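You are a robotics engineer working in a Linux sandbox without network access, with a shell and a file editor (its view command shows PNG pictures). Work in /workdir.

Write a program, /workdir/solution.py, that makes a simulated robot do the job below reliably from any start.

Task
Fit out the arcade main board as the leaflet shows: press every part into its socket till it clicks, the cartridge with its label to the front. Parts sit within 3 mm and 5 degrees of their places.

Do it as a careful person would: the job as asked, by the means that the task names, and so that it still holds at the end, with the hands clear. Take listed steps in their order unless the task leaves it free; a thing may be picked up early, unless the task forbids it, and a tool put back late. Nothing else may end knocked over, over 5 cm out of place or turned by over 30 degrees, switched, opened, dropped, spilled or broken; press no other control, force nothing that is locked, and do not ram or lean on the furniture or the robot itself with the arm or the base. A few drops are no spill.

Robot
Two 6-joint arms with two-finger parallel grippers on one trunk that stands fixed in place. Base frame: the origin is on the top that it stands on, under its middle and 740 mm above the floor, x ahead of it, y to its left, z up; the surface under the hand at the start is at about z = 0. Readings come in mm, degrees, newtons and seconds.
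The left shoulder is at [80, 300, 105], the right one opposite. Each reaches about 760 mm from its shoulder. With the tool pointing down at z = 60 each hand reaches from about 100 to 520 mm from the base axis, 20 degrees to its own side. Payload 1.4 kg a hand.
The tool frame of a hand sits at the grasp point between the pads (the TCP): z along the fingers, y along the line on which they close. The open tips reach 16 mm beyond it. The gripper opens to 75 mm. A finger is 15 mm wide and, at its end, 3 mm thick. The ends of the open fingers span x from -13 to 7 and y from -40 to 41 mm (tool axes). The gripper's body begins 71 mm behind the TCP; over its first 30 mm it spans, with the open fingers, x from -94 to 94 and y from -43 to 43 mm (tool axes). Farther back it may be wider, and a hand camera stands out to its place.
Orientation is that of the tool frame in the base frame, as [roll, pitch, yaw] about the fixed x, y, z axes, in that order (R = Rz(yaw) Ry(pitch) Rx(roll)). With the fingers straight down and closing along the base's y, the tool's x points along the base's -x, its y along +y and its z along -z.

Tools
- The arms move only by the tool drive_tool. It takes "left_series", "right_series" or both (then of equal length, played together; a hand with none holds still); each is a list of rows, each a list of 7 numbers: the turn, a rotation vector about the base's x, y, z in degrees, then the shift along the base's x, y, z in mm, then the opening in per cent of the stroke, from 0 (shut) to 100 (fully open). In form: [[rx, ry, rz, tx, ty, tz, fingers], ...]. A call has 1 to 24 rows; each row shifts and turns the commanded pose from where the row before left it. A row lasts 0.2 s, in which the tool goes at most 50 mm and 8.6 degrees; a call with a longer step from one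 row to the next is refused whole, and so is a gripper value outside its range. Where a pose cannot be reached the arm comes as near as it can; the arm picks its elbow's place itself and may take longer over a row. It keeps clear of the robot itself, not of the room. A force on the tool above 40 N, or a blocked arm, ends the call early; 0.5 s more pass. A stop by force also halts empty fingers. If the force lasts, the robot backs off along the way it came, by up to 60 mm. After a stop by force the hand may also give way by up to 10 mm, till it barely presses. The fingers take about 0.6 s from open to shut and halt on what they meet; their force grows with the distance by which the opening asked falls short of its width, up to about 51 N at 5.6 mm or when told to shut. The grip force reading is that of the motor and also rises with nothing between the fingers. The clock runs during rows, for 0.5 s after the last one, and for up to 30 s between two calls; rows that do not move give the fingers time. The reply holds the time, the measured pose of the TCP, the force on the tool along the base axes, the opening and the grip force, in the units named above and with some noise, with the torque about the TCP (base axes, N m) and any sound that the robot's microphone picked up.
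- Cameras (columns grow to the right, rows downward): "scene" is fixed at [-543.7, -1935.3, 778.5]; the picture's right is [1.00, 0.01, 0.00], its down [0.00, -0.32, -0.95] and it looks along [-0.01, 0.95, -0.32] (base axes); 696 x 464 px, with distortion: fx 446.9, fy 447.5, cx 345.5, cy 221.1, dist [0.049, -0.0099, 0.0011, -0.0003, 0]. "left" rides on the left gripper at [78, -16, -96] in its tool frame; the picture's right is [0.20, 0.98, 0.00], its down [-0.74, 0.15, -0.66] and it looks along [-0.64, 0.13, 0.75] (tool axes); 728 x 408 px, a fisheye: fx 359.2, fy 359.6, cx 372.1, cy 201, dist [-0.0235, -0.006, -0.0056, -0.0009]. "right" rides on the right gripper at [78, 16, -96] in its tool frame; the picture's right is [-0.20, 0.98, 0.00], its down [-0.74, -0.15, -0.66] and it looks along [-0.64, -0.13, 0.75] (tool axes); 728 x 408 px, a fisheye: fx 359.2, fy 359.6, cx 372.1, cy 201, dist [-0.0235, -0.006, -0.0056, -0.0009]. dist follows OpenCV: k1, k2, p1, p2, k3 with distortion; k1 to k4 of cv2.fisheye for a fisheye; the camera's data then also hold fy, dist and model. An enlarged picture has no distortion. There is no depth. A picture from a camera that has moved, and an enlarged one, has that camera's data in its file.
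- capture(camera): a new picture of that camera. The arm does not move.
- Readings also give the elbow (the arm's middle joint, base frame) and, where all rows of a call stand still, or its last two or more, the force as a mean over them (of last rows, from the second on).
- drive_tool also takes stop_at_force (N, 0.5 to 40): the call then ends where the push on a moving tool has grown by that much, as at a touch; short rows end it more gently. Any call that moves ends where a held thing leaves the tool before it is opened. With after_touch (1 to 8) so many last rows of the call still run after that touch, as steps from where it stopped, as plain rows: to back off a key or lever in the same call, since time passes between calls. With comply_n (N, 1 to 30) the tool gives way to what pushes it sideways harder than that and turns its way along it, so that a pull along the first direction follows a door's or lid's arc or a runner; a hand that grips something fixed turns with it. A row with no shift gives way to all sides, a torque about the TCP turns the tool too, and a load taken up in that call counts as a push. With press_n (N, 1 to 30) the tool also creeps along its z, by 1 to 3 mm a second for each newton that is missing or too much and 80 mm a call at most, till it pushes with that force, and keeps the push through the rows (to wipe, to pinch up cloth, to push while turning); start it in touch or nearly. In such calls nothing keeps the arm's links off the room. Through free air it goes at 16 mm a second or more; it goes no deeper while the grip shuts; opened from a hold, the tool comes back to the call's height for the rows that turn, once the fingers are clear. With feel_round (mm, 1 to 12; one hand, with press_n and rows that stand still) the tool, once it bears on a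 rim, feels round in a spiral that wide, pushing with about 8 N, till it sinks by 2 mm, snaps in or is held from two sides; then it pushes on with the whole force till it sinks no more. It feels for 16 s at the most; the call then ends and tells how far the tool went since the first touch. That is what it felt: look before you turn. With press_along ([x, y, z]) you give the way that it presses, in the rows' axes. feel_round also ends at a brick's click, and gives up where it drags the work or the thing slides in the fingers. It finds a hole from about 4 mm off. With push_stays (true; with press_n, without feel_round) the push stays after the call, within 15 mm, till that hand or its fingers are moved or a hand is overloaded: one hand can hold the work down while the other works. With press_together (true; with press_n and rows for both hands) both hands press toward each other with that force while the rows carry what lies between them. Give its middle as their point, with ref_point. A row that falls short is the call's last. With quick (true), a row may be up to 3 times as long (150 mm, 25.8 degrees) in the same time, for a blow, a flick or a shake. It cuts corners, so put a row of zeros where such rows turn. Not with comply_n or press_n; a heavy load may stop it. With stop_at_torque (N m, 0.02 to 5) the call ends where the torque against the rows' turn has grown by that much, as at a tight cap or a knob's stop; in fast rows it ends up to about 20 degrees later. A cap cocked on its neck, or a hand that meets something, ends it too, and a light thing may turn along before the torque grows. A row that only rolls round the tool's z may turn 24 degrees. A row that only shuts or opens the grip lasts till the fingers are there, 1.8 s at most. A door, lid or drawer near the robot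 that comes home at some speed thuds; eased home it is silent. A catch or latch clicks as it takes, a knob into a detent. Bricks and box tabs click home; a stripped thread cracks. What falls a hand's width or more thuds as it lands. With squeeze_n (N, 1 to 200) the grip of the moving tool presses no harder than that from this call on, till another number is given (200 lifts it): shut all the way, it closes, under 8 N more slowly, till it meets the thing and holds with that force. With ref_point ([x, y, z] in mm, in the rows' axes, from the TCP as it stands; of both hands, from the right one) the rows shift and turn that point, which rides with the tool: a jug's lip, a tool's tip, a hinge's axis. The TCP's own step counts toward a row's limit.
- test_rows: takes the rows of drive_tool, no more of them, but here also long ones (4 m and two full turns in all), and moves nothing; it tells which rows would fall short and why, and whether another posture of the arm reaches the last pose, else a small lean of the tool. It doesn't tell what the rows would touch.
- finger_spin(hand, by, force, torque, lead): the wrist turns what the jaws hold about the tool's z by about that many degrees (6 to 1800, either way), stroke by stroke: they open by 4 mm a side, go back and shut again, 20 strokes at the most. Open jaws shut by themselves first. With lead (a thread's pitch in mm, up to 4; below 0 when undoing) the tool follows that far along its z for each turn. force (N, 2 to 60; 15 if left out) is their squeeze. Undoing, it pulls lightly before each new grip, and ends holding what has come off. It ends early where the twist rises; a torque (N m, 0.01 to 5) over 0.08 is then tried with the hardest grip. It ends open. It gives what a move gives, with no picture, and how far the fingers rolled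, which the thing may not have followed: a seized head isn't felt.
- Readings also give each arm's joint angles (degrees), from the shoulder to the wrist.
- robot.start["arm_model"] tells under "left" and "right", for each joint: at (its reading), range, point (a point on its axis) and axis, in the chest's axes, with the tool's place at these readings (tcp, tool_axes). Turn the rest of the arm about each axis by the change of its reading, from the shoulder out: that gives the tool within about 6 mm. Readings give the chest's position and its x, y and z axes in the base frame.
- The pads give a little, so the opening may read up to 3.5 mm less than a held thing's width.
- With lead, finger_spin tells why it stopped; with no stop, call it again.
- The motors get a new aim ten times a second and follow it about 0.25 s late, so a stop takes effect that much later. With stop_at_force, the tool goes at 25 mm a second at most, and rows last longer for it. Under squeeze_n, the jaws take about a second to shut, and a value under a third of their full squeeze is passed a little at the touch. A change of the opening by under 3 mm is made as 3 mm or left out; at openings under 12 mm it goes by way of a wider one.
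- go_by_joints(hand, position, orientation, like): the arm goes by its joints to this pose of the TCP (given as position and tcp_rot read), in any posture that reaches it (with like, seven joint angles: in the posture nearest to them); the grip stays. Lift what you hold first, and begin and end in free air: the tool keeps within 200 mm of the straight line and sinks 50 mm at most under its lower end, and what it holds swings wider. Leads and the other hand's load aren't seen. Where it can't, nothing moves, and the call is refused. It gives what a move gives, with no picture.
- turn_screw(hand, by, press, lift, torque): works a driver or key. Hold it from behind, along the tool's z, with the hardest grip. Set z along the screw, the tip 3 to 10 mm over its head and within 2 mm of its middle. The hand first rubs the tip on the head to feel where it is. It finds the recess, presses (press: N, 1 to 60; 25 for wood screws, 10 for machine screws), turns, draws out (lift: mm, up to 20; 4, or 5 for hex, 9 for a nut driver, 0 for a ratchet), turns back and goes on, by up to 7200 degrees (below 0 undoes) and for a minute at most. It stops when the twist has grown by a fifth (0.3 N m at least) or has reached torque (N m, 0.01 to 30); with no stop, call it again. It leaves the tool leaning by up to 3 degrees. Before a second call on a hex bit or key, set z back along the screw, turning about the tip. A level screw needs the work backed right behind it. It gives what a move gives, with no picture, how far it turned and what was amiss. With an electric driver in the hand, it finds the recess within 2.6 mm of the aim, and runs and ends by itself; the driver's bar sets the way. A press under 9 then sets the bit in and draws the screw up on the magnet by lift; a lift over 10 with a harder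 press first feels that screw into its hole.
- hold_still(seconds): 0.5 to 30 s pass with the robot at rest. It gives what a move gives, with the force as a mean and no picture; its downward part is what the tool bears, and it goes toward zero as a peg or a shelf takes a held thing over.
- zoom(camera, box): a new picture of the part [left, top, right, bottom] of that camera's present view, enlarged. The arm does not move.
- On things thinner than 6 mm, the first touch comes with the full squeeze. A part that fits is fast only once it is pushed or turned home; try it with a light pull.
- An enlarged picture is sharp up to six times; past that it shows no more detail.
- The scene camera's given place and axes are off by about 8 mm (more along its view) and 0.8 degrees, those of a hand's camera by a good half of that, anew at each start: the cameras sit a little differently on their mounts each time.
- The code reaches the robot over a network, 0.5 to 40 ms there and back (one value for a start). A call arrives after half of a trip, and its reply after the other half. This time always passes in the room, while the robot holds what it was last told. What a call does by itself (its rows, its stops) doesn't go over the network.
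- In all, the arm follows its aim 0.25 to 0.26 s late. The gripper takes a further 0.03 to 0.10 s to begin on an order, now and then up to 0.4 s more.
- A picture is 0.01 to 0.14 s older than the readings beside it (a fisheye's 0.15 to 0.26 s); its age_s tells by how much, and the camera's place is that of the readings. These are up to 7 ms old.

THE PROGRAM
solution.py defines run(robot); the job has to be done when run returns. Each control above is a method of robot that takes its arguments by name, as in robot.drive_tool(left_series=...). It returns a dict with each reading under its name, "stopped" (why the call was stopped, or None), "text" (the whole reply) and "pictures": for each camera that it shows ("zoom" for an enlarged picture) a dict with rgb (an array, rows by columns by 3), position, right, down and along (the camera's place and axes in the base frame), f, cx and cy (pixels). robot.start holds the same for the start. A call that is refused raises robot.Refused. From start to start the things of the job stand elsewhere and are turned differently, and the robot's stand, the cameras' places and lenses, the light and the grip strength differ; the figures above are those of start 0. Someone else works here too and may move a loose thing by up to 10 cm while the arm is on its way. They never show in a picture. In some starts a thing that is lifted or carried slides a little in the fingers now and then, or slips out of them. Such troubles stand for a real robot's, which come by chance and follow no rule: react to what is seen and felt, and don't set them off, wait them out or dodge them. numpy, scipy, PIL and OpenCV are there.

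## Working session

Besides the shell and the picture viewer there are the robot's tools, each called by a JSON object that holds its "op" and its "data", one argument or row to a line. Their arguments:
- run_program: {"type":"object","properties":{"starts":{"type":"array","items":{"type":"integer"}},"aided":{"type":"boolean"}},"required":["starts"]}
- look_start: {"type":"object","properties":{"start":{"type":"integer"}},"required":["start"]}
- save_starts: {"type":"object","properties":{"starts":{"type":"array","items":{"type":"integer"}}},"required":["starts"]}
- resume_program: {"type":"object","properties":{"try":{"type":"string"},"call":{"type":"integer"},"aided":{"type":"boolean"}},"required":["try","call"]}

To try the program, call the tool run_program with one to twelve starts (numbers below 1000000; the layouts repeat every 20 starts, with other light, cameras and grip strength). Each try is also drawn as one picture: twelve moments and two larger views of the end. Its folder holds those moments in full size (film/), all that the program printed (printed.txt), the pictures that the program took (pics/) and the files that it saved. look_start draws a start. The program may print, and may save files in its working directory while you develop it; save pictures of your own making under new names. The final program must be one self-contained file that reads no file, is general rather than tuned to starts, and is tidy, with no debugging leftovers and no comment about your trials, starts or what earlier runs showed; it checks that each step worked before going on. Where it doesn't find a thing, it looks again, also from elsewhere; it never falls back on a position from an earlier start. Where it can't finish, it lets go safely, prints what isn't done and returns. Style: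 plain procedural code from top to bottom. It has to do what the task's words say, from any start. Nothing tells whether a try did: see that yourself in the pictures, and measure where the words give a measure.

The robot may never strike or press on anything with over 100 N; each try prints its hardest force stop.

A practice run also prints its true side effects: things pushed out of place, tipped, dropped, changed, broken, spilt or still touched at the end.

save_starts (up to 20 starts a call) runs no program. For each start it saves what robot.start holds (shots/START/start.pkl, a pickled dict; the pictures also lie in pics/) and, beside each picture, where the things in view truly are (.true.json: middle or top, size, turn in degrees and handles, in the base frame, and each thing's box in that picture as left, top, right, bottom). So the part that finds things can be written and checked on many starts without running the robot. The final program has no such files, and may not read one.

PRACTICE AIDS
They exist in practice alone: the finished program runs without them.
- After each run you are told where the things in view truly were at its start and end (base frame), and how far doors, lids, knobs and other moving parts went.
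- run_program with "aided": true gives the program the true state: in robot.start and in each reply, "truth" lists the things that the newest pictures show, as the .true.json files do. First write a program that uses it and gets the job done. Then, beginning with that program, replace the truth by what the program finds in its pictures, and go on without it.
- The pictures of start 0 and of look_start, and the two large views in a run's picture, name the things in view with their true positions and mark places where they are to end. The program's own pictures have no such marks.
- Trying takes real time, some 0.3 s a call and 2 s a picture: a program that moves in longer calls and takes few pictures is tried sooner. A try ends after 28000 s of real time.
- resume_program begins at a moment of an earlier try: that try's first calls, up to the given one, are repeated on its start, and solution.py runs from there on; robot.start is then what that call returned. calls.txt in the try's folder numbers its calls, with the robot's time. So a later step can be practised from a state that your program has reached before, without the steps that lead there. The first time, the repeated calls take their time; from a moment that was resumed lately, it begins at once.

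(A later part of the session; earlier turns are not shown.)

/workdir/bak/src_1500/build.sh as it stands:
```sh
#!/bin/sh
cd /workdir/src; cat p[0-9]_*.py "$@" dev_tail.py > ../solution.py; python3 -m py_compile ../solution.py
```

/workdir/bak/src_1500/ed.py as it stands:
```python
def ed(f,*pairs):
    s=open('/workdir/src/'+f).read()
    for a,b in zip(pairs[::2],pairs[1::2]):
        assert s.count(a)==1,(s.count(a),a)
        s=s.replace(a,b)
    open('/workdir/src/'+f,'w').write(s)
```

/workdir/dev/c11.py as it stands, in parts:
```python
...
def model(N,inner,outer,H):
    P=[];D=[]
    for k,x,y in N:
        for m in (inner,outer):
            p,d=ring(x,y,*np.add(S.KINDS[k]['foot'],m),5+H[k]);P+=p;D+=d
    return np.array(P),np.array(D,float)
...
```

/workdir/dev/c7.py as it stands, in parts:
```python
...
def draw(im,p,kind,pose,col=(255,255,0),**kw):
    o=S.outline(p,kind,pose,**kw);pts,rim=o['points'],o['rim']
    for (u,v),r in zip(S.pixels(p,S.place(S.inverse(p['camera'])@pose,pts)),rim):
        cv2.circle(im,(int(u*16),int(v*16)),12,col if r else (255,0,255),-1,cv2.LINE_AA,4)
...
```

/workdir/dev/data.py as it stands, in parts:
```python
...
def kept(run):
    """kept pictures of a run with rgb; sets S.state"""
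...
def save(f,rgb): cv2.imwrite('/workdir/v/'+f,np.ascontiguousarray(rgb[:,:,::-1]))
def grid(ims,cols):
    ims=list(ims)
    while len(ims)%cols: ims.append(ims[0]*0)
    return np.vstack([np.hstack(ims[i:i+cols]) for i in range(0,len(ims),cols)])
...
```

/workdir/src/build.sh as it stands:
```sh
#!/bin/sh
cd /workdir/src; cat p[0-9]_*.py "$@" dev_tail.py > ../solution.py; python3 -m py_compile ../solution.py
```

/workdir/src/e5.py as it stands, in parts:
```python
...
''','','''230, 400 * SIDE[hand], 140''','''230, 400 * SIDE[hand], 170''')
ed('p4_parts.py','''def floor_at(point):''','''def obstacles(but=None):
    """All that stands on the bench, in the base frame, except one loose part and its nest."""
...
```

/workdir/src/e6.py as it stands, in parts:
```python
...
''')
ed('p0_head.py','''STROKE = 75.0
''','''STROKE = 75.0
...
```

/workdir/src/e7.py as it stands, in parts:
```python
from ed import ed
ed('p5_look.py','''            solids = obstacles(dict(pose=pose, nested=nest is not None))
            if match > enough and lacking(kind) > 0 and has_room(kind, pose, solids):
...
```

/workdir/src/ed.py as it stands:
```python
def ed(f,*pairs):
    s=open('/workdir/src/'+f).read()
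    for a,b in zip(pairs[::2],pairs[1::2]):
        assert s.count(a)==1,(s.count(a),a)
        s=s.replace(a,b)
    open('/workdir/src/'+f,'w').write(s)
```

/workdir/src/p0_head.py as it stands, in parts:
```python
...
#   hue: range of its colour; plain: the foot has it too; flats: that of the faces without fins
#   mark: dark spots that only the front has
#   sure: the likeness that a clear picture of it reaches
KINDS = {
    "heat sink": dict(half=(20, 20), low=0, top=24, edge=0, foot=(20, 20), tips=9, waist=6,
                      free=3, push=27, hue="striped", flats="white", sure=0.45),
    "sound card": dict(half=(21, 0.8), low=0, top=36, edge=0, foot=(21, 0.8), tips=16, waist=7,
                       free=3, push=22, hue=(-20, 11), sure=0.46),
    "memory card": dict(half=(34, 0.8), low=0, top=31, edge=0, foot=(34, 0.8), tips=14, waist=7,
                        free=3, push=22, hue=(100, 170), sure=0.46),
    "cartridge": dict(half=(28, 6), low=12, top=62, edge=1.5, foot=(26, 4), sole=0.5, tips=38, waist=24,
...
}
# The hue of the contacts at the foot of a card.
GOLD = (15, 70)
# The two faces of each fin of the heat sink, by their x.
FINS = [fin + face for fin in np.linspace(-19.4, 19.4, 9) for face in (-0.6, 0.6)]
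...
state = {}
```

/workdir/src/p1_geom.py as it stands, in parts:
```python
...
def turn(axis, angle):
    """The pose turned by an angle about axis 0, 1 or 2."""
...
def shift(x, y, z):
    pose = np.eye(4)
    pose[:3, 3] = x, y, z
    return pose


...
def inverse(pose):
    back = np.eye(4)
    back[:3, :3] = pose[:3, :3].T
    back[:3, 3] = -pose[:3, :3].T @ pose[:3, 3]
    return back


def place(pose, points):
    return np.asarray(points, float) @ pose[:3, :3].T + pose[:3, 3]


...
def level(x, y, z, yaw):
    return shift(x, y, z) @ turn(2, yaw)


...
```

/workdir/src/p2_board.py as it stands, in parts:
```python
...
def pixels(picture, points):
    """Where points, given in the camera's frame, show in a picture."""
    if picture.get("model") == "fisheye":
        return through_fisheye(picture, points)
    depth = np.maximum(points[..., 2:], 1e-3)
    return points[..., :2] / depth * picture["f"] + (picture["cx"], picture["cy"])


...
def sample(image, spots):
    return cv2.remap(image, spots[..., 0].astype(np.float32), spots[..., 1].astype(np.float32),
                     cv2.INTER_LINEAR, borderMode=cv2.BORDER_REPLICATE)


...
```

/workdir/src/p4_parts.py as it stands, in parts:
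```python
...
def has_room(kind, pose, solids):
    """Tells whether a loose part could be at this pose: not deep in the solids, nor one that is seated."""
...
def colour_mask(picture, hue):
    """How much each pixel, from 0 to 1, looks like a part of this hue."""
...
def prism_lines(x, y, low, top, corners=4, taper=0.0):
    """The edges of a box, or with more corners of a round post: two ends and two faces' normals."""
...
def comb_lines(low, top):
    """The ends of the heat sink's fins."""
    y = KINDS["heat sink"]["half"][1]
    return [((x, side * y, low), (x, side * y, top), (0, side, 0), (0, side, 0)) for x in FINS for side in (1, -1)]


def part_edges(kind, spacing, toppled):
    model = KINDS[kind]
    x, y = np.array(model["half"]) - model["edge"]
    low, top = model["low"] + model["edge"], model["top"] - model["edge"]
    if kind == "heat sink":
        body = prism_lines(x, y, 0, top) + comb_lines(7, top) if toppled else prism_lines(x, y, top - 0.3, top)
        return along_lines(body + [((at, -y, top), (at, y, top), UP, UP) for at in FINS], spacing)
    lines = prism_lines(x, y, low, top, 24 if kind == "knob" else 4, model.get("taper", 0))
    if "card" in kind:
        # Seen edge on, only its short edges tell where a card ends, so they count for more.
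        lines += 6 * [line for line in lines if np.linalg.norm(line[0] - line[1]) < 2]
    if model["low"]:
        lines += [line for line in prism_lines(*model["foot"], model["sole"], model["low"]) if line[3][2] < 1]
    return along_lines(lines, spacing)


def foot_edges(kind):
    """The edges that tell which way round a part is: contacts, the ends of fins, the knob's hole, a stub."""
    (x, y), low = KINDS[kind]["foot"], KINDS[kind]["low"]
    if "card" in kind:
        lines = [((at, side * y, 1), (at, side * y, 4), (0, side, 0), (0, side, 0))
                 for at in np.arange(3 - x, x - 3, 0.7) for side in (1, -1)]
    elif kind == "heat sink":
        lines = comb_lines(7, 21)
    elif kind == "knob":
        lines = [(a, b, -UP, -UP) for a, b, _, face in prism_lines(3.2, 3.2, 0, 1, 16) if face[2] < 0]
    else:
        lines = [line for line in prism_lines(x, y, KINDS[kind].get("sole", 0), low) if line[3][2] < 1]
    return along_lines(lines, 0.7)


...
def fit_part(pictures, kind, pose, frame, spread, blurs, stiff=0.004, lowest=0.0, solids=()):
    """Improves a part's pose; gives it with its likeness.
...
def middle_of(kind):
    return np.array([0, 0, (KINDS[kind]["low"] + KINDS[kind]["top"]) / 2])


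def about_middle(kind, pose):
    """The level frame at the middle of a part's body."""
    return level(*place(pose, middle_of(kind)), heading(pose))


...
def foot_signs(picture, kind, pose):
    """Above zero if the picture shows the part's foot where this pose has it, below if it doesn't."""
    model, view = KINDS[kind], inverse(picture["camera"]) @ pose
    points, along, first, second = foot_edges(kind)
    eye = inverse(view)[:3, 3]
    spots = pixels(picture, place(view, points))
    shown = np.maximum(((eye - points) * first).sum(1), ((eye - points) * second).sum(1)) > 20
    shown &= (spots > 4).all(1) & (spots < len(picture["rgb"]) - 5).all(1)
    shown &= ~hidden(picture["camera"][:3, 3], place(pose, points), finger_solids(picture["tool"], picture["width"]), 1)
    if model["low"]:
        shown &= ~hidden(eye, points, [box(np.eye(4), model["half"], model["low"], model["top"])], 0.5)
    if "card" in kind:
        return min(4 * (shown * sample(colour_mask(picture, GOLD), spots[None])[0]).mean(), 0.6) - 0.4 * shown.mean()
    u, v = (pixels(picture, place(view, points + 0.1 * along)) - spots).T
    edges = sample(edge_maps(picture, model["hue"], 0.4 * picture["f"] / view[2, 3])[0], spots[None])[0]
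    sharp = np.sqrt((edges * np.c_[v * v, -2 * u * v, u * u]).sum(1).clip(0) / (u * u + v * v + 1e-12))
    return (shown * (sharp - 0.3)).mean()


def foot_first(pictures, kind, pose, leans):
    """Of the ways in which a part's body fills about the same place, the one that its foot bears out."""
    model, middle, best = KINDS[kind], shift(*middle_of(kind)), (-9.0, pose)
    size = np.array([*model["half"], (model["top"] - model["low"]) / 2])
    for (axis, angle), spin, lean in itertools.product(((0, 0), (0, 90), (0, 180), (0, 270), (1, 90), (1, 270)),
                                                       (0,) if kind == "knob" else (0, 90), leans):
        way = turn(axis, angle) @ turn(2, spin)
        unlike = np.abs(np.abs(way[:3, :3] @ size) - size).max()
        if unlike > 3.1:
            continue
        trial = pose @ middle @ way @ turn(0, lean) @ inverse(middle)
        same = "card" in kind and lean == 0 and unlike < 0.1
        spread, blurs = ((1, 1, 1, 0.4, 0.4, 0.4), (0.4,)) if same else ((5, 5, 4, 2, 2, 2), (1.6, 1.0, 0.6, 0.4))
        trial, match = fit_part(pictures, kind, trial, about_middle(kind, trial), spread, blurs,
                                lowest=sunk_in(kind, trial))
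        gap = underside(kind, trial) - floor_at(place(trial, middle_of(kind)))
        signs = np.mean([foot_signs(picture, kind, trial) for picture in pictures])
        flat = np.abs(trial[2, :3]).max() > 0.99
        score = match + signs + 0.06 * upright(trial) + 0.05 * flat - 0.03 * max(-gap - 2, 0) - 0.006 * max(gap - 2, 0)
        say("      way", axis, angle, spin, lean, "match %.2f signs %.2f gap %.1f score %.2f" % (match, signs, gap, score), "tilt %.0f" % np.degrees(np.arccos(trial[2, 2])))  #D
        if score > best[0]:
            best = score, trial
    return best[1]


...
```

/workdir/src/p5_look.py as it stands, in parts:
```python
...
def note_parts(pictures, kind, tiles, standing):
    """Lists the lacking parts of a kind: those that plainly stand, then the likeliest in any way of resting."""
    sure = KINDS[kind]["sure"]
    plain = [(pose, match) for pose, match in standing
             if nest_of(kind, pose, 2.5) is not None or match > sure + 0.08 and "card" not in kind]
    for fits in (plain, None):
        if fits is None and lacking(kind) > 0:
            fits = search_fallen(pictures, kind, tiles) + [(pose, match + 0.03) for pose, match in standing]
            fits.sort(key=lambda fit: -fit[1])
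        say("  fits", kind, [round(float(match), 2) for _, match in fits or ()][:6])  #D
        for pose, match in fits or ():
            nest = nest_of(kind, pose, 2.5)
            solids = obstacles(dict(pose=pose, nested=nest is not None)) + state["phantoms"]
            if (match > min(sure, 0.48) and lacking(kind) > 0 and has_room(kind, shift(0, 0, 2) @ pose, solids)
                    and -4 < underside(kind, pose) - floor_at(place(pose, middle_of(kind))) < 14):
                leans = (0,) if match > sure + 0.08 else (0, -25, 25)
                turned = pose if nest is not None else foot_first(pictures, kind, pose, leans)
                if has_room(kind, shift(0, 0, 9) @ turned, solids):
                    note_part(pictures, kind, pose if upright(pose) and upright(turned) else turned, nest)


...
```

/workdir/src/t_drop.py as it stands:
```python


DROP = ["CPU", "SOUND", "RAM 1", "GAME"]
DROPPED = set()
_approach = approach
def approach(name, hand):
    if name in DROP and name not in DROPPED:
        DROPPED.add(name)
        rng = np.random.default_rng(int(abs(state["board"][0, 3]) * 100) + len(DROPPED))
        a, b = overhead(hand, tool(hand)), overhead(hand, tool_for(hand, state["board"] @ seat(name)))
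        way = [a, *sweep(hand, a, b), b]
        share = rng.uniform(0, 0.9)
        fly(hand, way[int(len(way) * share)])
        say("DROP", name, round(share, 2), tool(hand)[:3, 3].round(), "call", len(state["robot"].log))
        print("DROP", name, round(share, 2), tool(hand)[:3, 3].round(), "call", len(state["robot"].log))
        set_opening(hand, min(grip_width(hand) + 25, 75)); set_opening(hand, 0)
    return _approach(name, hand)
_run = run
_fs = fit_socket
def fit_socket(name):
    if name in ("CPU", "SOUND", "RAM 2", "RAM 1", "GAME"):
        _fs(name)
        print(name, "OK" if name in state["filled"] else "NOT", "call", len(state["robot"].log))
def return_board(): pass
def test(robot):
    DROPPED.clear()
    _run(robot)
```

View /workdir/v/c.png

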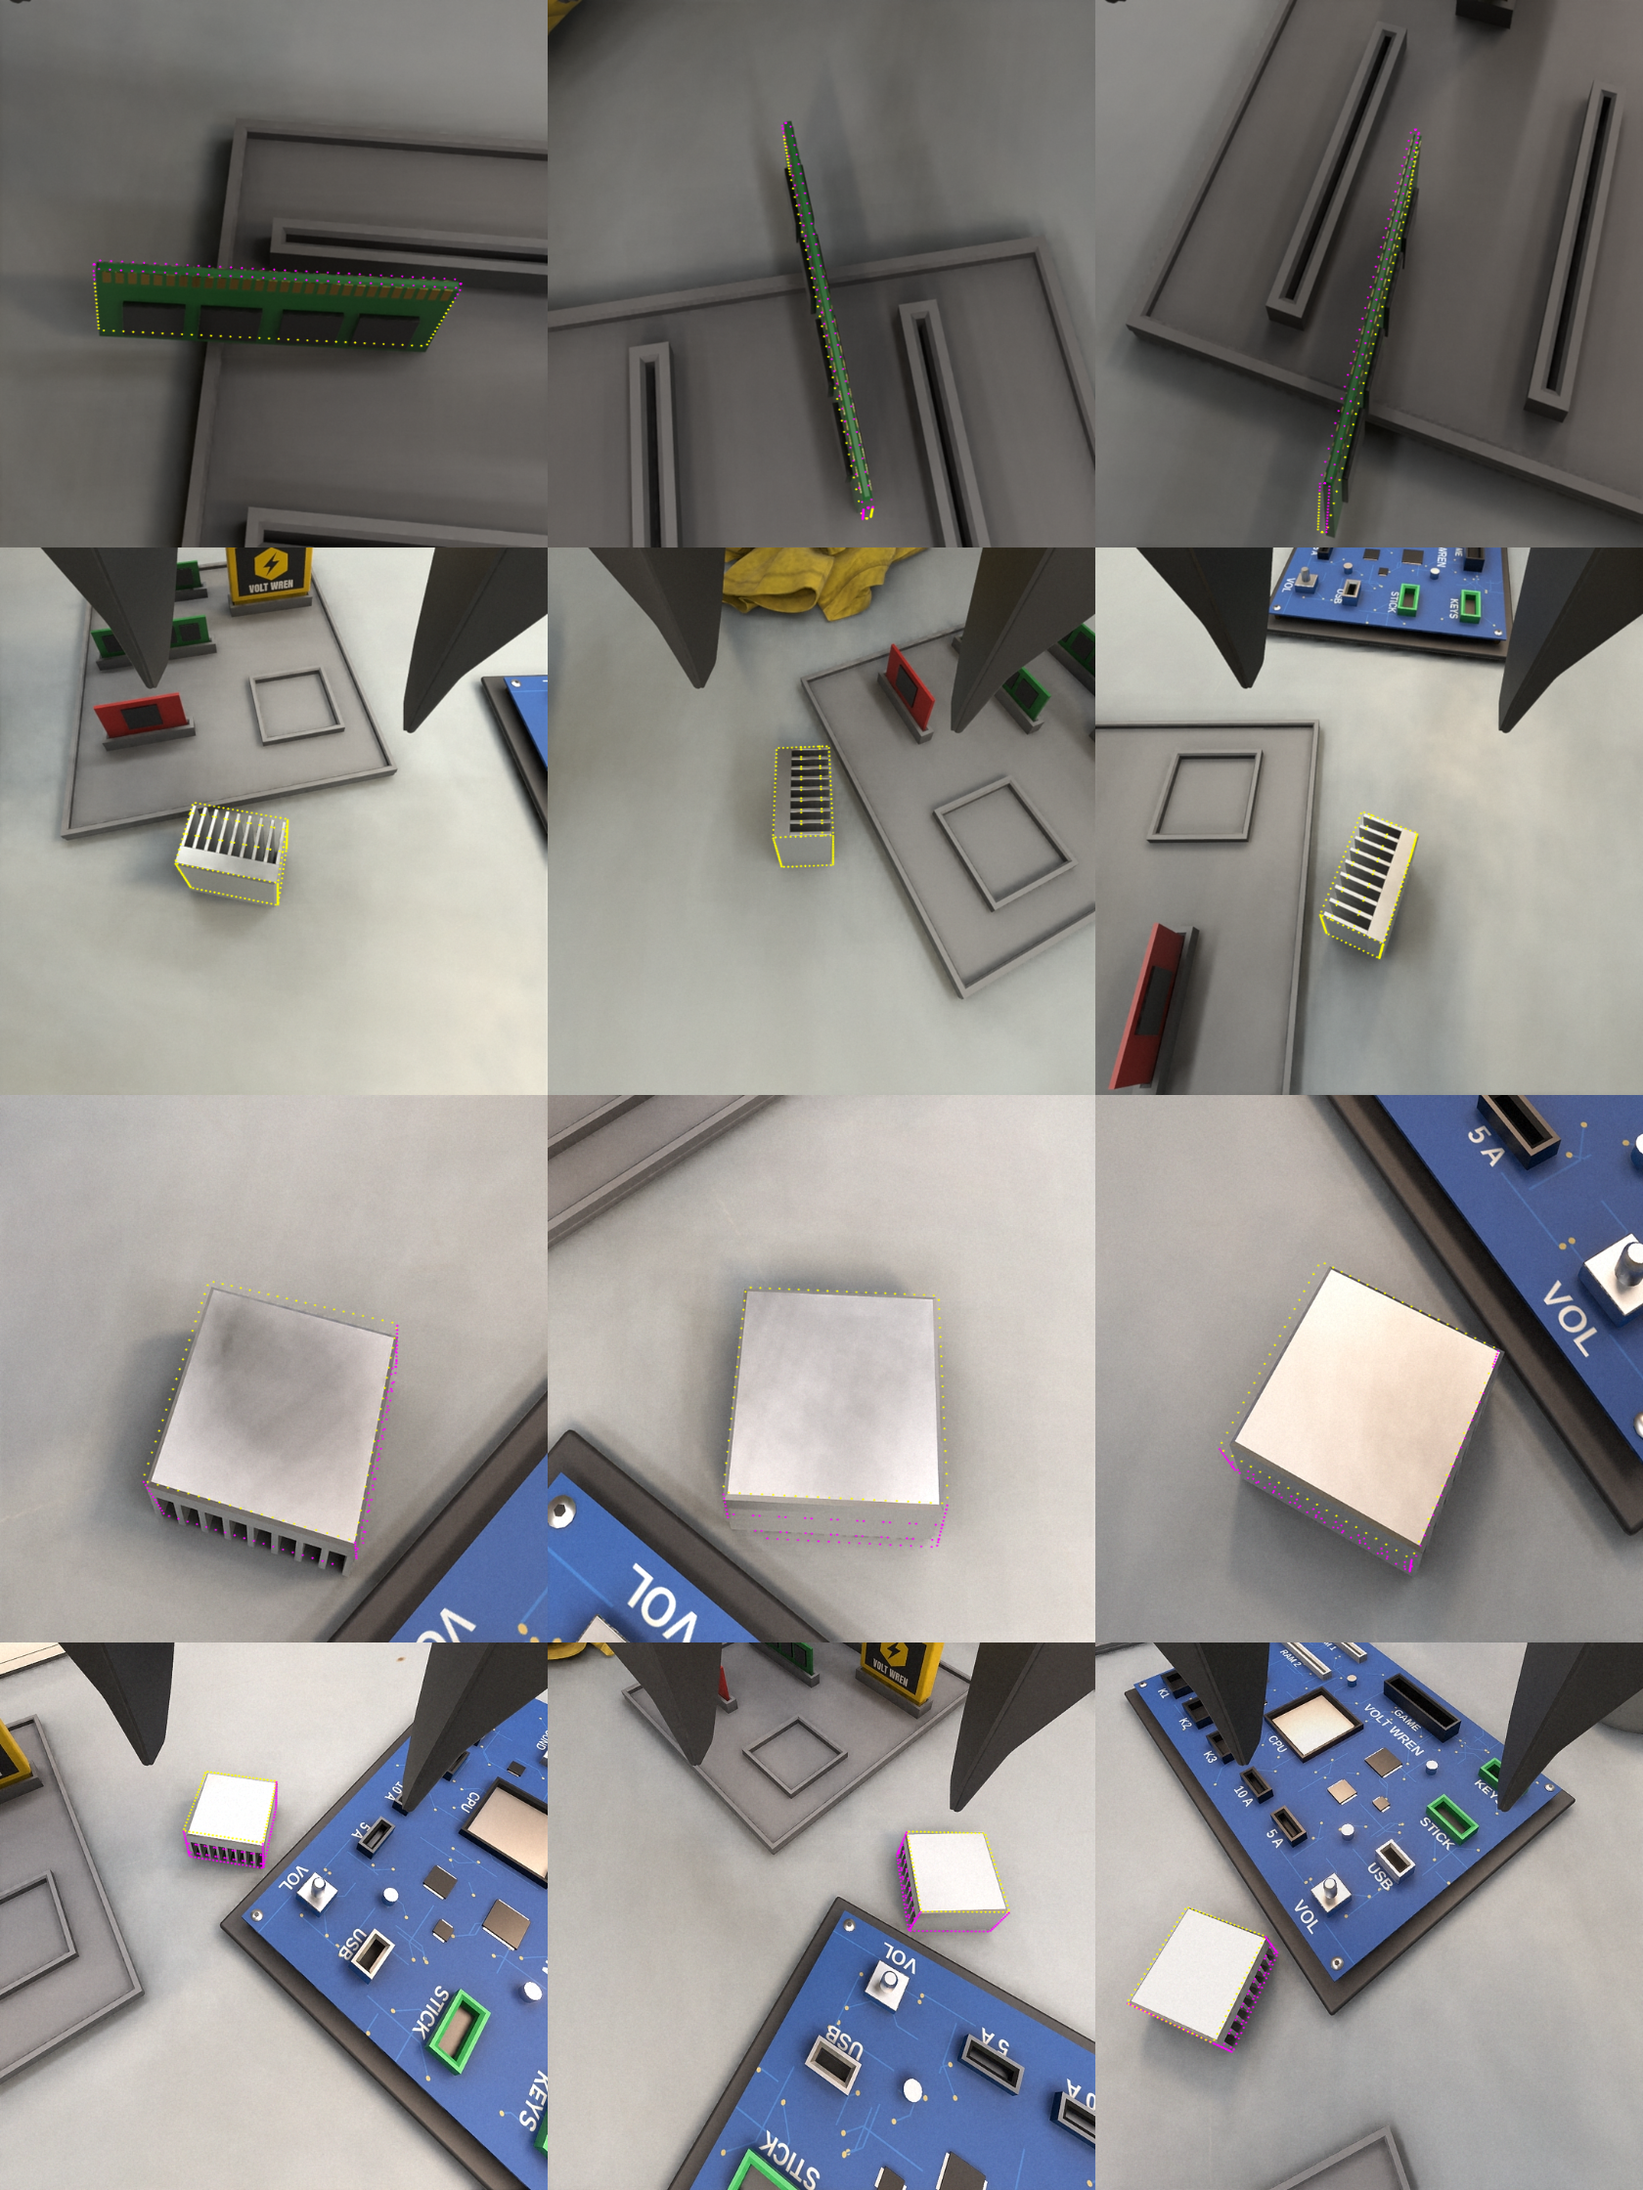

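```bash
cd /workdir/src; PYTHONPATH=. python3 - <<'E'
from ed import ed
ed('p4_parts.py',
'''    if "card" in kind:
        return min(4 * (shown * sample(colour_mask(picture, GOLD), spots[None])[0]).mean(), 0.6) - 0.4 * shown.mean()''',
'''    if "sign" in model:
        there = sample(colour_mask(picture, model["sign"]), spots[None])[0]
        return min(4 * (shown * there).mean(), 0.6) - 0.4 * shown.mean()''',
'lines = comb_lines(7, 21)','lines = comb_lines(11, 20)')
ed('p0_head.py','''# The hue of the contacts at the foot of a card.
GOLD = (15, 70)
''','',
'flats="white", sure=0.45','flats="white", sign="striped", sure=0.45',
'hue=(-20, 11), sure=0.46','hue=(-20, 11), sign=(15, 70), sure=0.46',
'hue=(100, 170), sure=0.46','hue=(100, 170), sign=(15, 70), sure=0.46',
'#   mark: dark spots','#   sign: the hue of the contacts or of the fins\' ends, which tell which way round it is\n#   mark: dark spots')
E
./build.sh; cd ../dev; grep -an "\] look\|found heat" ../runs/034_start{14,6}/debug.txt | head -40 | cut -d: -f1,3 | sed 's/..\/runs\/034_//' | tr -s ' ' | cut -c1-50| tr '\n' '|' | sed 's/start[0-9]*\/debug.txt://g'; echo
(W=3 python3 q3.py 036_start1:CPU:26:30 036_start1:CPU:39:30 036_start6:CPU:38:90 036_start6:CPU:14:90 036_start6:CPU:23:90 036_start6:CPU:32:90 | cut -c1-200 > /tmp/a.txt &
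W=3 python3 q3.py 036_start6:CPU:20:90 036_start6:CPU:26:90 036_start6:CPU:29:90 036_start6:CPU:35:90 036_start6:CPU:41:90 036_start6:CPU:59:90 | cut -c1-200 > /tmp/b.txt; wait); cat /tmp/a.txt /tmp/b.txt
```

```text
 found heat sink [316.5 199. 5. | [10] look| [11] look| [12] look| found heat sink [355.7 79. 33.7| [13] look| [14] look| [15] look| [19] look| [20] look| [21] look| [22] look| [23] look| [24] look| [25] look| [26] look| [27] look| [28] look| [29] look| [30] look| found heat sink [319.5 147.6 16| [31] look| [32] look| [33] look| [37] look| [38] look| [39] look| [40] look| [41] look| [42] look| [43] look| [44] look| [45] look| [46] look| [47] look| [48] look| [49] look| [50] look| [51] look| [52] look|
      way 0 0 0 0 match 0.44 signs 0.13 gap 2.4 score 0.58 tilt 169
      way 0 0 0 25 match 0.41 signs 0.08 gap -1.0 score 0.49 tilt 164
      way 0 0 90 -25 match 0.44 signs -0.06 gap -1.5 score 0.43 tilt 175
036_start1:CPU:26:30 32s fits heat sink [] fits heat sink [0.51, 0.51, 0.5, 0.48, 0.47, 0.43] found heat sink [312. 65.6 28.1] heading 45 tilt 169

036_start1:CPU:39:30 23s fits heat sink [] fits heat sink [0.48, 0.47, 0.45, 0.43, 0.42, 0.42]
      way 0 0 0 0 match 0.51 signs 0.40 gap 3.9 score 0.95 tilt 89
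      way 0 180 0 0 match 0.44 signs 0.40 gap 4.1 score 0.88 tilt 91
      way 0 0 90 0 match 0.43 signs -0.09 gap 4.3 score 0.37 tilt 89
036_start6:CPU:38:90 55s fits heat sink [] fits heat sink [0.53, 0.53, 0.52, 0.52, 0.47, 0.44] found heat sink [232.4 243. 23.9] heading 69 tilt 89
      way 0 0 0 25 match 0.23 signs 0.18 gap 1.7 score 0.46 tilt 93
      way 0 180 90 0 match 0.36 signs -0.05 gap 0.8 score 0.36 tilt 87
      way 0 0 0 0 match 0.34 signs -0.07 gap 0.9 score 0.32 tilt 93
036_start6:CPU:14:90 153s fits heat sink [] fits heat sink [0.53, 0.51, 0.5, 0.48, 0.48, 0.48] found heat sink [125.8 -99.1 37.5] heading 143 tilt 93

036_start6:CPU:23:90 70s fits heat sink [] fits heat sink [0.42, 0.42, 0.42, 0.41, 0.41, 0.4]

036_start6:CPU:32:90 74s fits heat sink [] fits heat sink [0.58, 0.55, 0.5, 0.48, 0.47, 0.47]
      way 0 0 90 0 match 0.32 signs 0.16 gap 4.7 score 0.51 tilt 90
      way 0 180 90 0 match 0.43 signs -0.03 gap 4.3 score 0.44 tilt 94
      way 0 180 0 0 match 0.41 signs -0.07 gap 4.3 score 0.38 tilt 94
036_start6:CPU:20:90 136s fits heat sink [] fits heat sink [0.58, 0.55, 0.53, 0.52, 0.51, 0.5] found heat sink [158.4 -91.2 41.3] heading 81 tilt 90

036_start6:CPU:26:90 44s fits heat sink [] fits heat sink [0.48, 0.47, 0.42, 0.41, 0.4, 0.39]
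      way 0 0 0 0 match 0.49 signs 0.00 gap 1.2 score 0.49 tilt 98
      way 0 180 0 0 match 0.41 signs 0.00 gap 2.4 score 0.41 tilt 89
      way 0 0 90 25 match 0.41 signs -0.08 gap 0.8 score 0.33 tilt 116
036_start6:CPU:29:90 54s fits heat sink [] fits heat sink [0.49, 0.45, 0.44, 0.42, 0.42, 0.41] found heat sink [269.5 68.2 45.6] heading -79 tilt 98
      way 0 0 90 0 match 0.38 signs 0.13 gap -3.7 score 0.46 tilt 159
      way 0 0 90 25 match 0.33 signs 0.26 gap -7.7 score 0.43 tilt 140
      way 0 0 0 0 match 0.42 signs 0.00 gap -3.7 score 0.37 tilt 159
036_start6:CPU:35:90 69s fits heat sink [] fits heat sink [0.45, 0.43, 0.43, 0.42, 0.41, 0.41] found heat sink [260.5 211.4 32.3] heading 1 tilt 159

036_start6:CPU:41:90 54s fits heat sink [] fits heat sink [0.38, 0.38, 0.36, 0.35, 0.34, 0.33]
      way 0 0 0 0 match 0.54 signs 0.33 gap 4.3 score 0.91 tilt 93
      way 0 180 0 -25 match 0.42 signs 0.34 gap 3.5 score 0.80 tilt 89
      way 0 180 0 0 match 0.43 signs 0.32 gap 4.0 score 0.79 tilt 87
036_start6:CPU:59:90 18s fits heat sink [] fits heat sink [0.48, 0.47, 0.47, 0.47, 0.4, 0.36] found heat sink [229.5 248.5 26.2] heading 68 tilt 93
```

```bash
cd /workdir/src; PYTHONPATH=. python3 - <<'E'
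from ed import ed
ed('p4_parts.py',
'''    """Of the ways in which a part's body fills about the same place, the one that its foot bears out."""
    model, middle, best = KINDS[kind], shift(*middle_of(kind)), (-9.0, pose)''',
'''    """Of the ways in which a part's body fills about the same place, the one that its foot bears out.

    A heat sink, whose bare edges other things have too, may turn out to be none: then it gives None.
    """
    model, middle, best = KINDS[kind], shift(*middle_of(kind)), (0.55 if kind == "heat sink" else 0.0, None)''')
ed('p5_look.py','if has_room(kind, shift(0, 0, 9) @ turned, solids):','if turned is not None and has_room(kind, shift(0, 0, 9) @ turned, solids):')
E
./build.sh; cd ../dev; grep -an "\] look" ../runs/034_start6/debug.txt | head -12 | cut -d: -f2 | tr -s ' ' | tr '\n' ' '; python3 - <<'E'
from data import *
for r in ('034_start14','034_start6'):
    K,L=kept(r);print(r,[(i,k['middle'][:2].round().tolist()) for i,k in enumerate(K[:70]) if k['tag']=='look'][::3])
E
grep -a "found heat" ../runs/034_start{14,6}/debug.txt | cut -c1-110
```

```text
 [14] look  [15] look  [16] look  [20] look  [21] look  [22] look  [23] look  [24] look  [25] look  [26] look  [27] look  [28] look 034_start14 [(10, [343.0, 1.0]), (13, [365.0, 81.0]), (19, [341.0, -24.0]), (22, [341.0, 101.0]), (25, [446.0, 101.0]), (28, [341.0, 226.0]), (31, [322.0, 139.0]), (37, [341.0, -24.0]), (40, [341.0, 101.0]), (43, [446.0, 101.0]), (46, [341.0, 226.0]), (49, [236.0, 101.0]), (52, [446.0, -24.0]), (55, [236.0, -24.0]), (58, [446.0, 226.0]), (61, [236.0, 226.0]), (64, [341.0, -149.0]), (67, [446.0, -149.0])]
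034_start6 [(14, [222.0, -51.0]), (20, [243.0, -31.0]), (23, [243.0, 95.0]), (26, [348.0, -31.0]), (29, [348.0, 95.0]), (32, [348.0, 220.0]), (35, [243.0, -157.0]), (38, [243.0, 220.0]), (41, [453.0, 95.0]), (44, [348.0, -157.0]), (47, [453.0, -31.0]), (50, [453.0, 220.0]), (53, [453.0, -157.0]), (56, [348.0, 346.0]), (59, [243.0, 346.0]), (62, [243.0, -283.0]), (65, [348.0, -283.0]), (68, [453.0, 346.0])]
../runs/034_start14/debug.txt:  found heat sink [316.5 199.    5. ] heading -89 tilt 0 nested
../runs/034_start14/debug.txt:  found heat sink [355.7  79.   33.7] heading 98 tilt 50 
../runs/034_start14/debug.txt:  found heat sink [319.5 147.6  16.4] heading -170 tilt 49 
../runs/034_start6/debug.txt:  found heat sink [324.4 195.6   5. ] heading 91 tilt 0 nested
```

```bash
cd /workdir/dev; (W=1 python3 q3.py 034_start14:CPU:10:90 034_start14:CPU:13:30 034_start14:CPU:22:90 034_start14:CPU:31:30 | cut -c1-200 > /tmp/a.txt &
W=1 python3 q3.py 034_start6:CPU:23:90 034_start6:CPU:29:90 034_start6:CPU:32:90 036_start6:CPU:20:90| cut -c1-200 > /tmp/b.txt; wait); cat /tmp/a.txt /tmp/b.txt
```

```text
      way 0 0 90 0 match 0.60 signs -0.07 gap 4.7 score 0.57 tilt 179
034_start14:CPU:10:90 130s fits heat sink [] fits heat sink [0.64, 0.64, 0.64, 0.63, 0.58, 0.57] found heat sink [273.3 76.3 45.2] heading -80 tilt 179

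034_start14:CPU:13:30 46s fits heat sink [] fits heat sink [0.42, 0.42, 0.42, 0.42, 0.41, 0.41]
      way 0 0 0 0 match 0.56 signs -0.06 gap 2.4 score 0.55 tilt 173
034_start14:CPU:22:90 123s fits heat sink [] fits heat sink [0.64, 0.64, 0.62, 0.62, 0.62, 0.57] found heat sink [273.8 75.7 42.8] heading 98 tilt 173

034_start14:CPU:31:30 28s fits heat sink [] fits heat sink [0.44, 0.4, 0.4, 0.4, 0.4, 0.38]
      way 0 0 90 0 match 0.46 signs 0.23 gap -2.1 score 0.68 tilt 171
034_start6:CPU:23:90 85s fits heat sink [] fits heat sink [0.5, 0.5, 0.5, 0.5, 0.5, 0.42] found heat sink [323.8 103.2 28. ] heading 86 tilt 171
      way 0 0 0 0 match 0.44 signs 0.13 gap 1.2 score 0.58 tilt 170
034_start6:CPU:29:90 77s fits heat sink [] fits heat sink [0.53, 0.53, 0.51, 0.51, 0.5, 0.47] found heat sink [326. 103.5 27.3] heading 87 tilt 170
      way 0 180 0 0 match 0.29 signs 0.00 gap -3.2 score 0.26 tilt 72
034_start6:CPU:32:90 71s fits heat sink [] fits heat sink [0.48, 0.47, 0.42, 0.42, 0.4, 0.4]
      way 0 0 90 0 match 0.32 signs 0.16 gap 4.7 score 0.51 tilt 90
036_start6:CPU:20:90 128s fits heat sink [] fits heat sink [0.58, 0.55, 0.53, 0.52, 0.51, 0.5]
```

```bash
cd /workdir/dev; cat > g2.py <<'E'
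from data import *
from c7 import draw
ims=[]
for run,i,at,head,tilt in (('034_start14',10,(273.3,76.3,45.2),-80,179),('034_start14',22,(273.8,75.7,42.8),98,179),('034_start6',23,(324,103,26),86,179),('036_start1',39,(312,65,25),45,179)):
    K,L=kept(run);S.state.update(pickle.loads(L['states']['SOUND'][1]));S.state.pop('edges',None);V=K[i:i+3];kind='heat sink'
    for spin in (0,90):
        p=S.level(*at,head+spin)@S.turn(0,tilt);p,m=S.fit_part(V,kind,p,S.about_middle(kind,p),(3,3,2,1,1,1),(1,.6,.4))
        a=[S.foot_signs(v,kind,p) for v in V];sg=S.KINDS[kind].pop('sign');b=[S.foot_signs(v,kind,p) for v in V];S.KINDS[kind]['sign']=sg
        print(run,i,spin,'%.2f'%m,'tilt %.0f'%np.degrees(np.arccos(p[2,2])),np.round(a,2),np.round(b,2))
        if spin==0:
            for v in V:
                c=S.pixels(v,S.place(S.inverse(v['camera'])@p,[(0,0,12)]))[0];r=int(v['f']*42/np.linalg.norm((v['camera']-p)[:3,3]))
                im=v['rgb'].copy();draw(im,v,kind,p);ims.append(cv2.resize(cv2.getRectSubPix(im,(2*r,2*r),tuple(map(float,c)))[::-1,::-1],(280,280)))
    del K,L
save('c.png',grid(ims,6))
E
python3 g2.py
```

```text
034_start14 10 0 0.60 tilt 179 [ 0.    0.   -0.19] [0.   0.   0.11]
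034_start14 10 90 0.59 tilt 179 [ 0.  -0.2  0. ] [ 0.   -0.08  0.  ]
034_start14 22 0 0.55 tilt 176 [ 0.   0.  -0.2] [0.   0.   0.05]
034_start14 22 90 0.53 tilt 176 [-0.17  0.   -0.18] [-0.1   0.   -0.05]
034_start6 23 0 0.46 tilt 177 [0.4  0.4  0.01] [0.08 0.14 0.03]
034_start6 23 90 0.46 tilt 176 [ 0.   -0.17 -0.2 ] [ 0.   -0.05 -0.02]
036_start1 39 0 0.47 tilt 176 [0.4 0.  0. ] [0.11 0.   0.  ]
036_start1 39 90 0.46 tilt 175 [ 0.  -0.2 -0.2] [ 0.   -0.11 -0.07]
```

View /workdir/v/c.png

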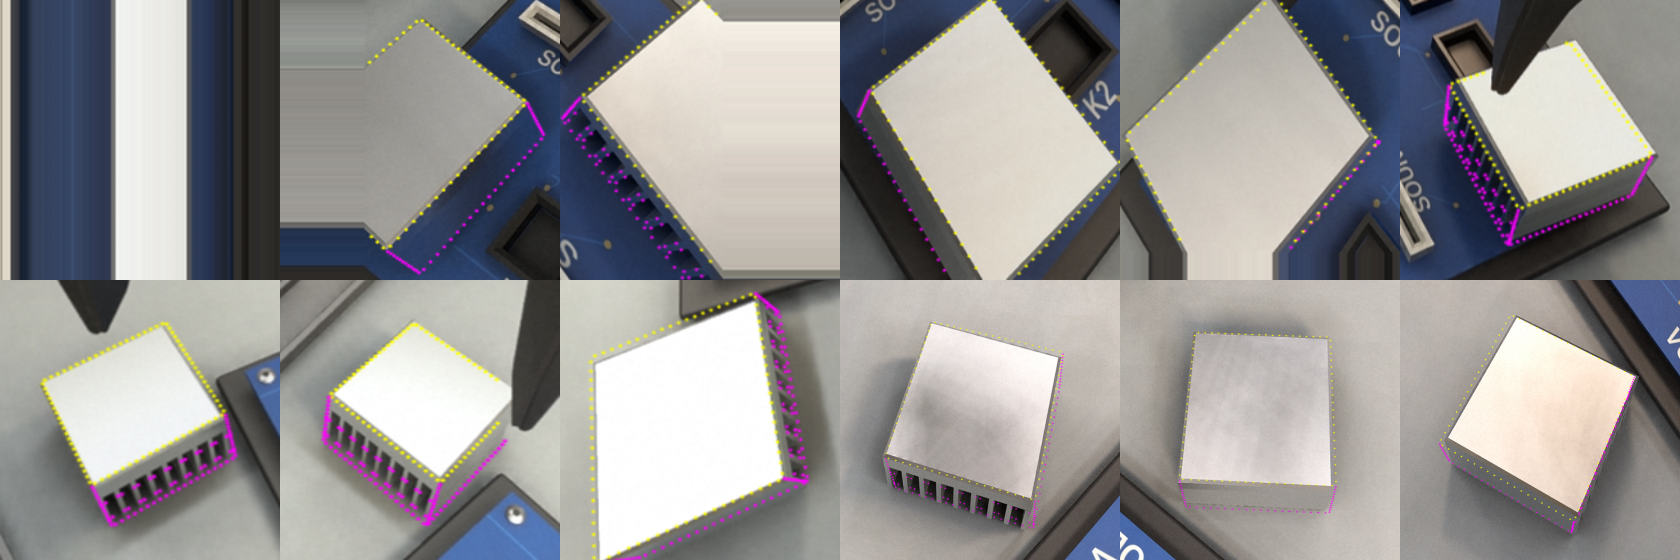

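```bash
cd /workdir/src; PYTHONPATH=. python3 - <<'E'
from ed import ed
ed('p4_parts.py',
'''    if "sign" in model:
        there = sample(colour_mask(picture, model["sign"]), spots[None])[0]
        return min(4 * (shown * there).mean(), 0.6) - 0.4 * shown.mean()
''','',
'''    return (shown * (sharp - 0.3)).mean()
''','''    signs = (shown * (sharp - 0.3)).mean()
    if "sign" in model:
        there = sample(colour_mask(picture, model["sign"]), spots[None])[0]
        signs += min(4 * (shown * there).mean(), 0.6) - 0.4 * shown.mean()
    return signs
''',
'''        body = prism_lines(x, y, 0, top) + comb_lines(7, top) if toppled else prism_lines(x, y, top - 0.3, top)
''','''        body = prism_lines(x, y, top - 0.3, top)
        if toppled:
            body = prism_lines(x, y, 0, top, taper=0.9) + comb_lines(7, top)
''')
E
./build.sh; cd ../dev; python3 g2.py; W=2 python3 q3.py 036_start0:RAM_1:106:30 036_start1:CPU:39:30 036_start1:CPU:26:30 034_start0:RAM_1:84:30 | cut -c1-200
```

```text
034_start14 10 0 0.58 tilt 177 [ 0.   0.  -0.2] [ 0.  0. -0.]
034_start14 10 90 0.57 tilt 177 [ 0.   -0.28  0.  ] [ 0.   -0.08  0.  ]
034_start14 22 0 0.63 tilt 178 [ 0.    0.   -0.09] [0.   0.   0.11]
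034_start14 22 90 0.61 tilt 179 [-0.27  0.   -0.25] [-0.1   0.   -0.05]
034_start6 23 0 0.60 tilt 179 [0.6  0.46 0.45] [0.2  0.06 0.08]
034_start6 23 90 0.57 tilt 178 [ 0.   -0.21 -0.23] [ 0.   -0.05 -0.03]
036_start1 39 0 0.56 tilt 180 [0.46 0.   0.  ] [0.06 0.   0.  ]
036_start1 39 90 0.56 tilt 180 [ 0.   -0.3  -0.28] [ 0.   -0.1  -0.08]
      way 0 180 0 0 match 0.43 signs 0.15 gap -1.2 score 0.63 tilt 174
      way 0 0 0 0 match 0.53 signs -0.09 gap -1.2 score 0.55 tilt 6
036_start0:RAM_1:106:30 15s fits memory card [] fits memory card [0.59, 0.59, 0.59, 0.59, 0.58, 0.58] found memory card [415.1 249.3 39. ] heading 93 tilt 174
      way 0 0 0 0 match 0.57 signs 0.16 gap 0.6 score 0.78 tilt 180
      way 0 180 0 0 match 0.29 signs 0.10 gap -3.2 score 0.45 tilt 5
036_start1:CPU:39:30 27s fits heat sink [] fits heat sink [0.59, 0.58, 0.58, 0.45, 0.43, 0.43] found heat sink [311.2 65. 24.1] heading 45 tilt 180
      way 0 0 0 0 match 0.59 signs 0.15 gap 1.1 score 0.79 tilt 178
      way 0 180 0 0 match 0.27 signs 0.13 gap -1.8 score 0.51 tilt 6
036_start1:CPU:26:30 34s fits heat sink [] fits heat sink [0.63, 0.63, 0.63, 0.62, 0.62, 0.62] found heat sink [311.1 65.4 24.9] heading 45 tilt 178
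      way 0 0 0 0 match 0.59 signs 0.23 gap -0.7 score 0.88 tilt 85
      way 0 0 0 0 match 0.59 signs 0.23 gap -0.9 score 0.87 tilt 83
034_start0:RAM_1:84:30 17s fits memory card [] fits memory card [0.64, 0.64, 0.64, 0.63, 0.57, 0.47]
```

```bash
cd /workdir/src; PYTHONPATH=. python3 - <<'E'
from ed import ed
ed('p5_look.py','if turned is not None and has_room(kind, shift(0, 0, 9) @ turned, solids):','if turned is not None:')
E
./build.sh; cd ../dev; python3 q3.py 034_start0:RAM_1:84:30 036_start1:RAM_1:171:90 | cut -c1-200; cd ../src
sed -e 's/^DROP = .*/DROP = ["CPU", "USB", "KEYS", "K1", "VOL", "5 A"]/' -e 's/if name in ("CPU", "SOUND", "RAM 2", "RAM 1", "GAME"):/if name in DROP:/' t_drop.py > t_drop2.py; ./build.sh t_drop2.py; cp -r /workdir/src /workdir/bak/src_1810; rm -rf ../runs/03[2-3]_*/pics ../runs/02*/pics
```

```text
034_start0:RAM_1:84:30 17s fits memory card [] fits memory card [0.64, 0.64, 0.64, 0.63, 0.57, 0.47] found memory card [310.1 55.9 2. ] heading 88 tilt 83

036_start1:RAM_1:171:90 10s fits memory card [] fits memory card [0.24, 0.24, 0.24, 0.23, 0.22, 0.22]
```

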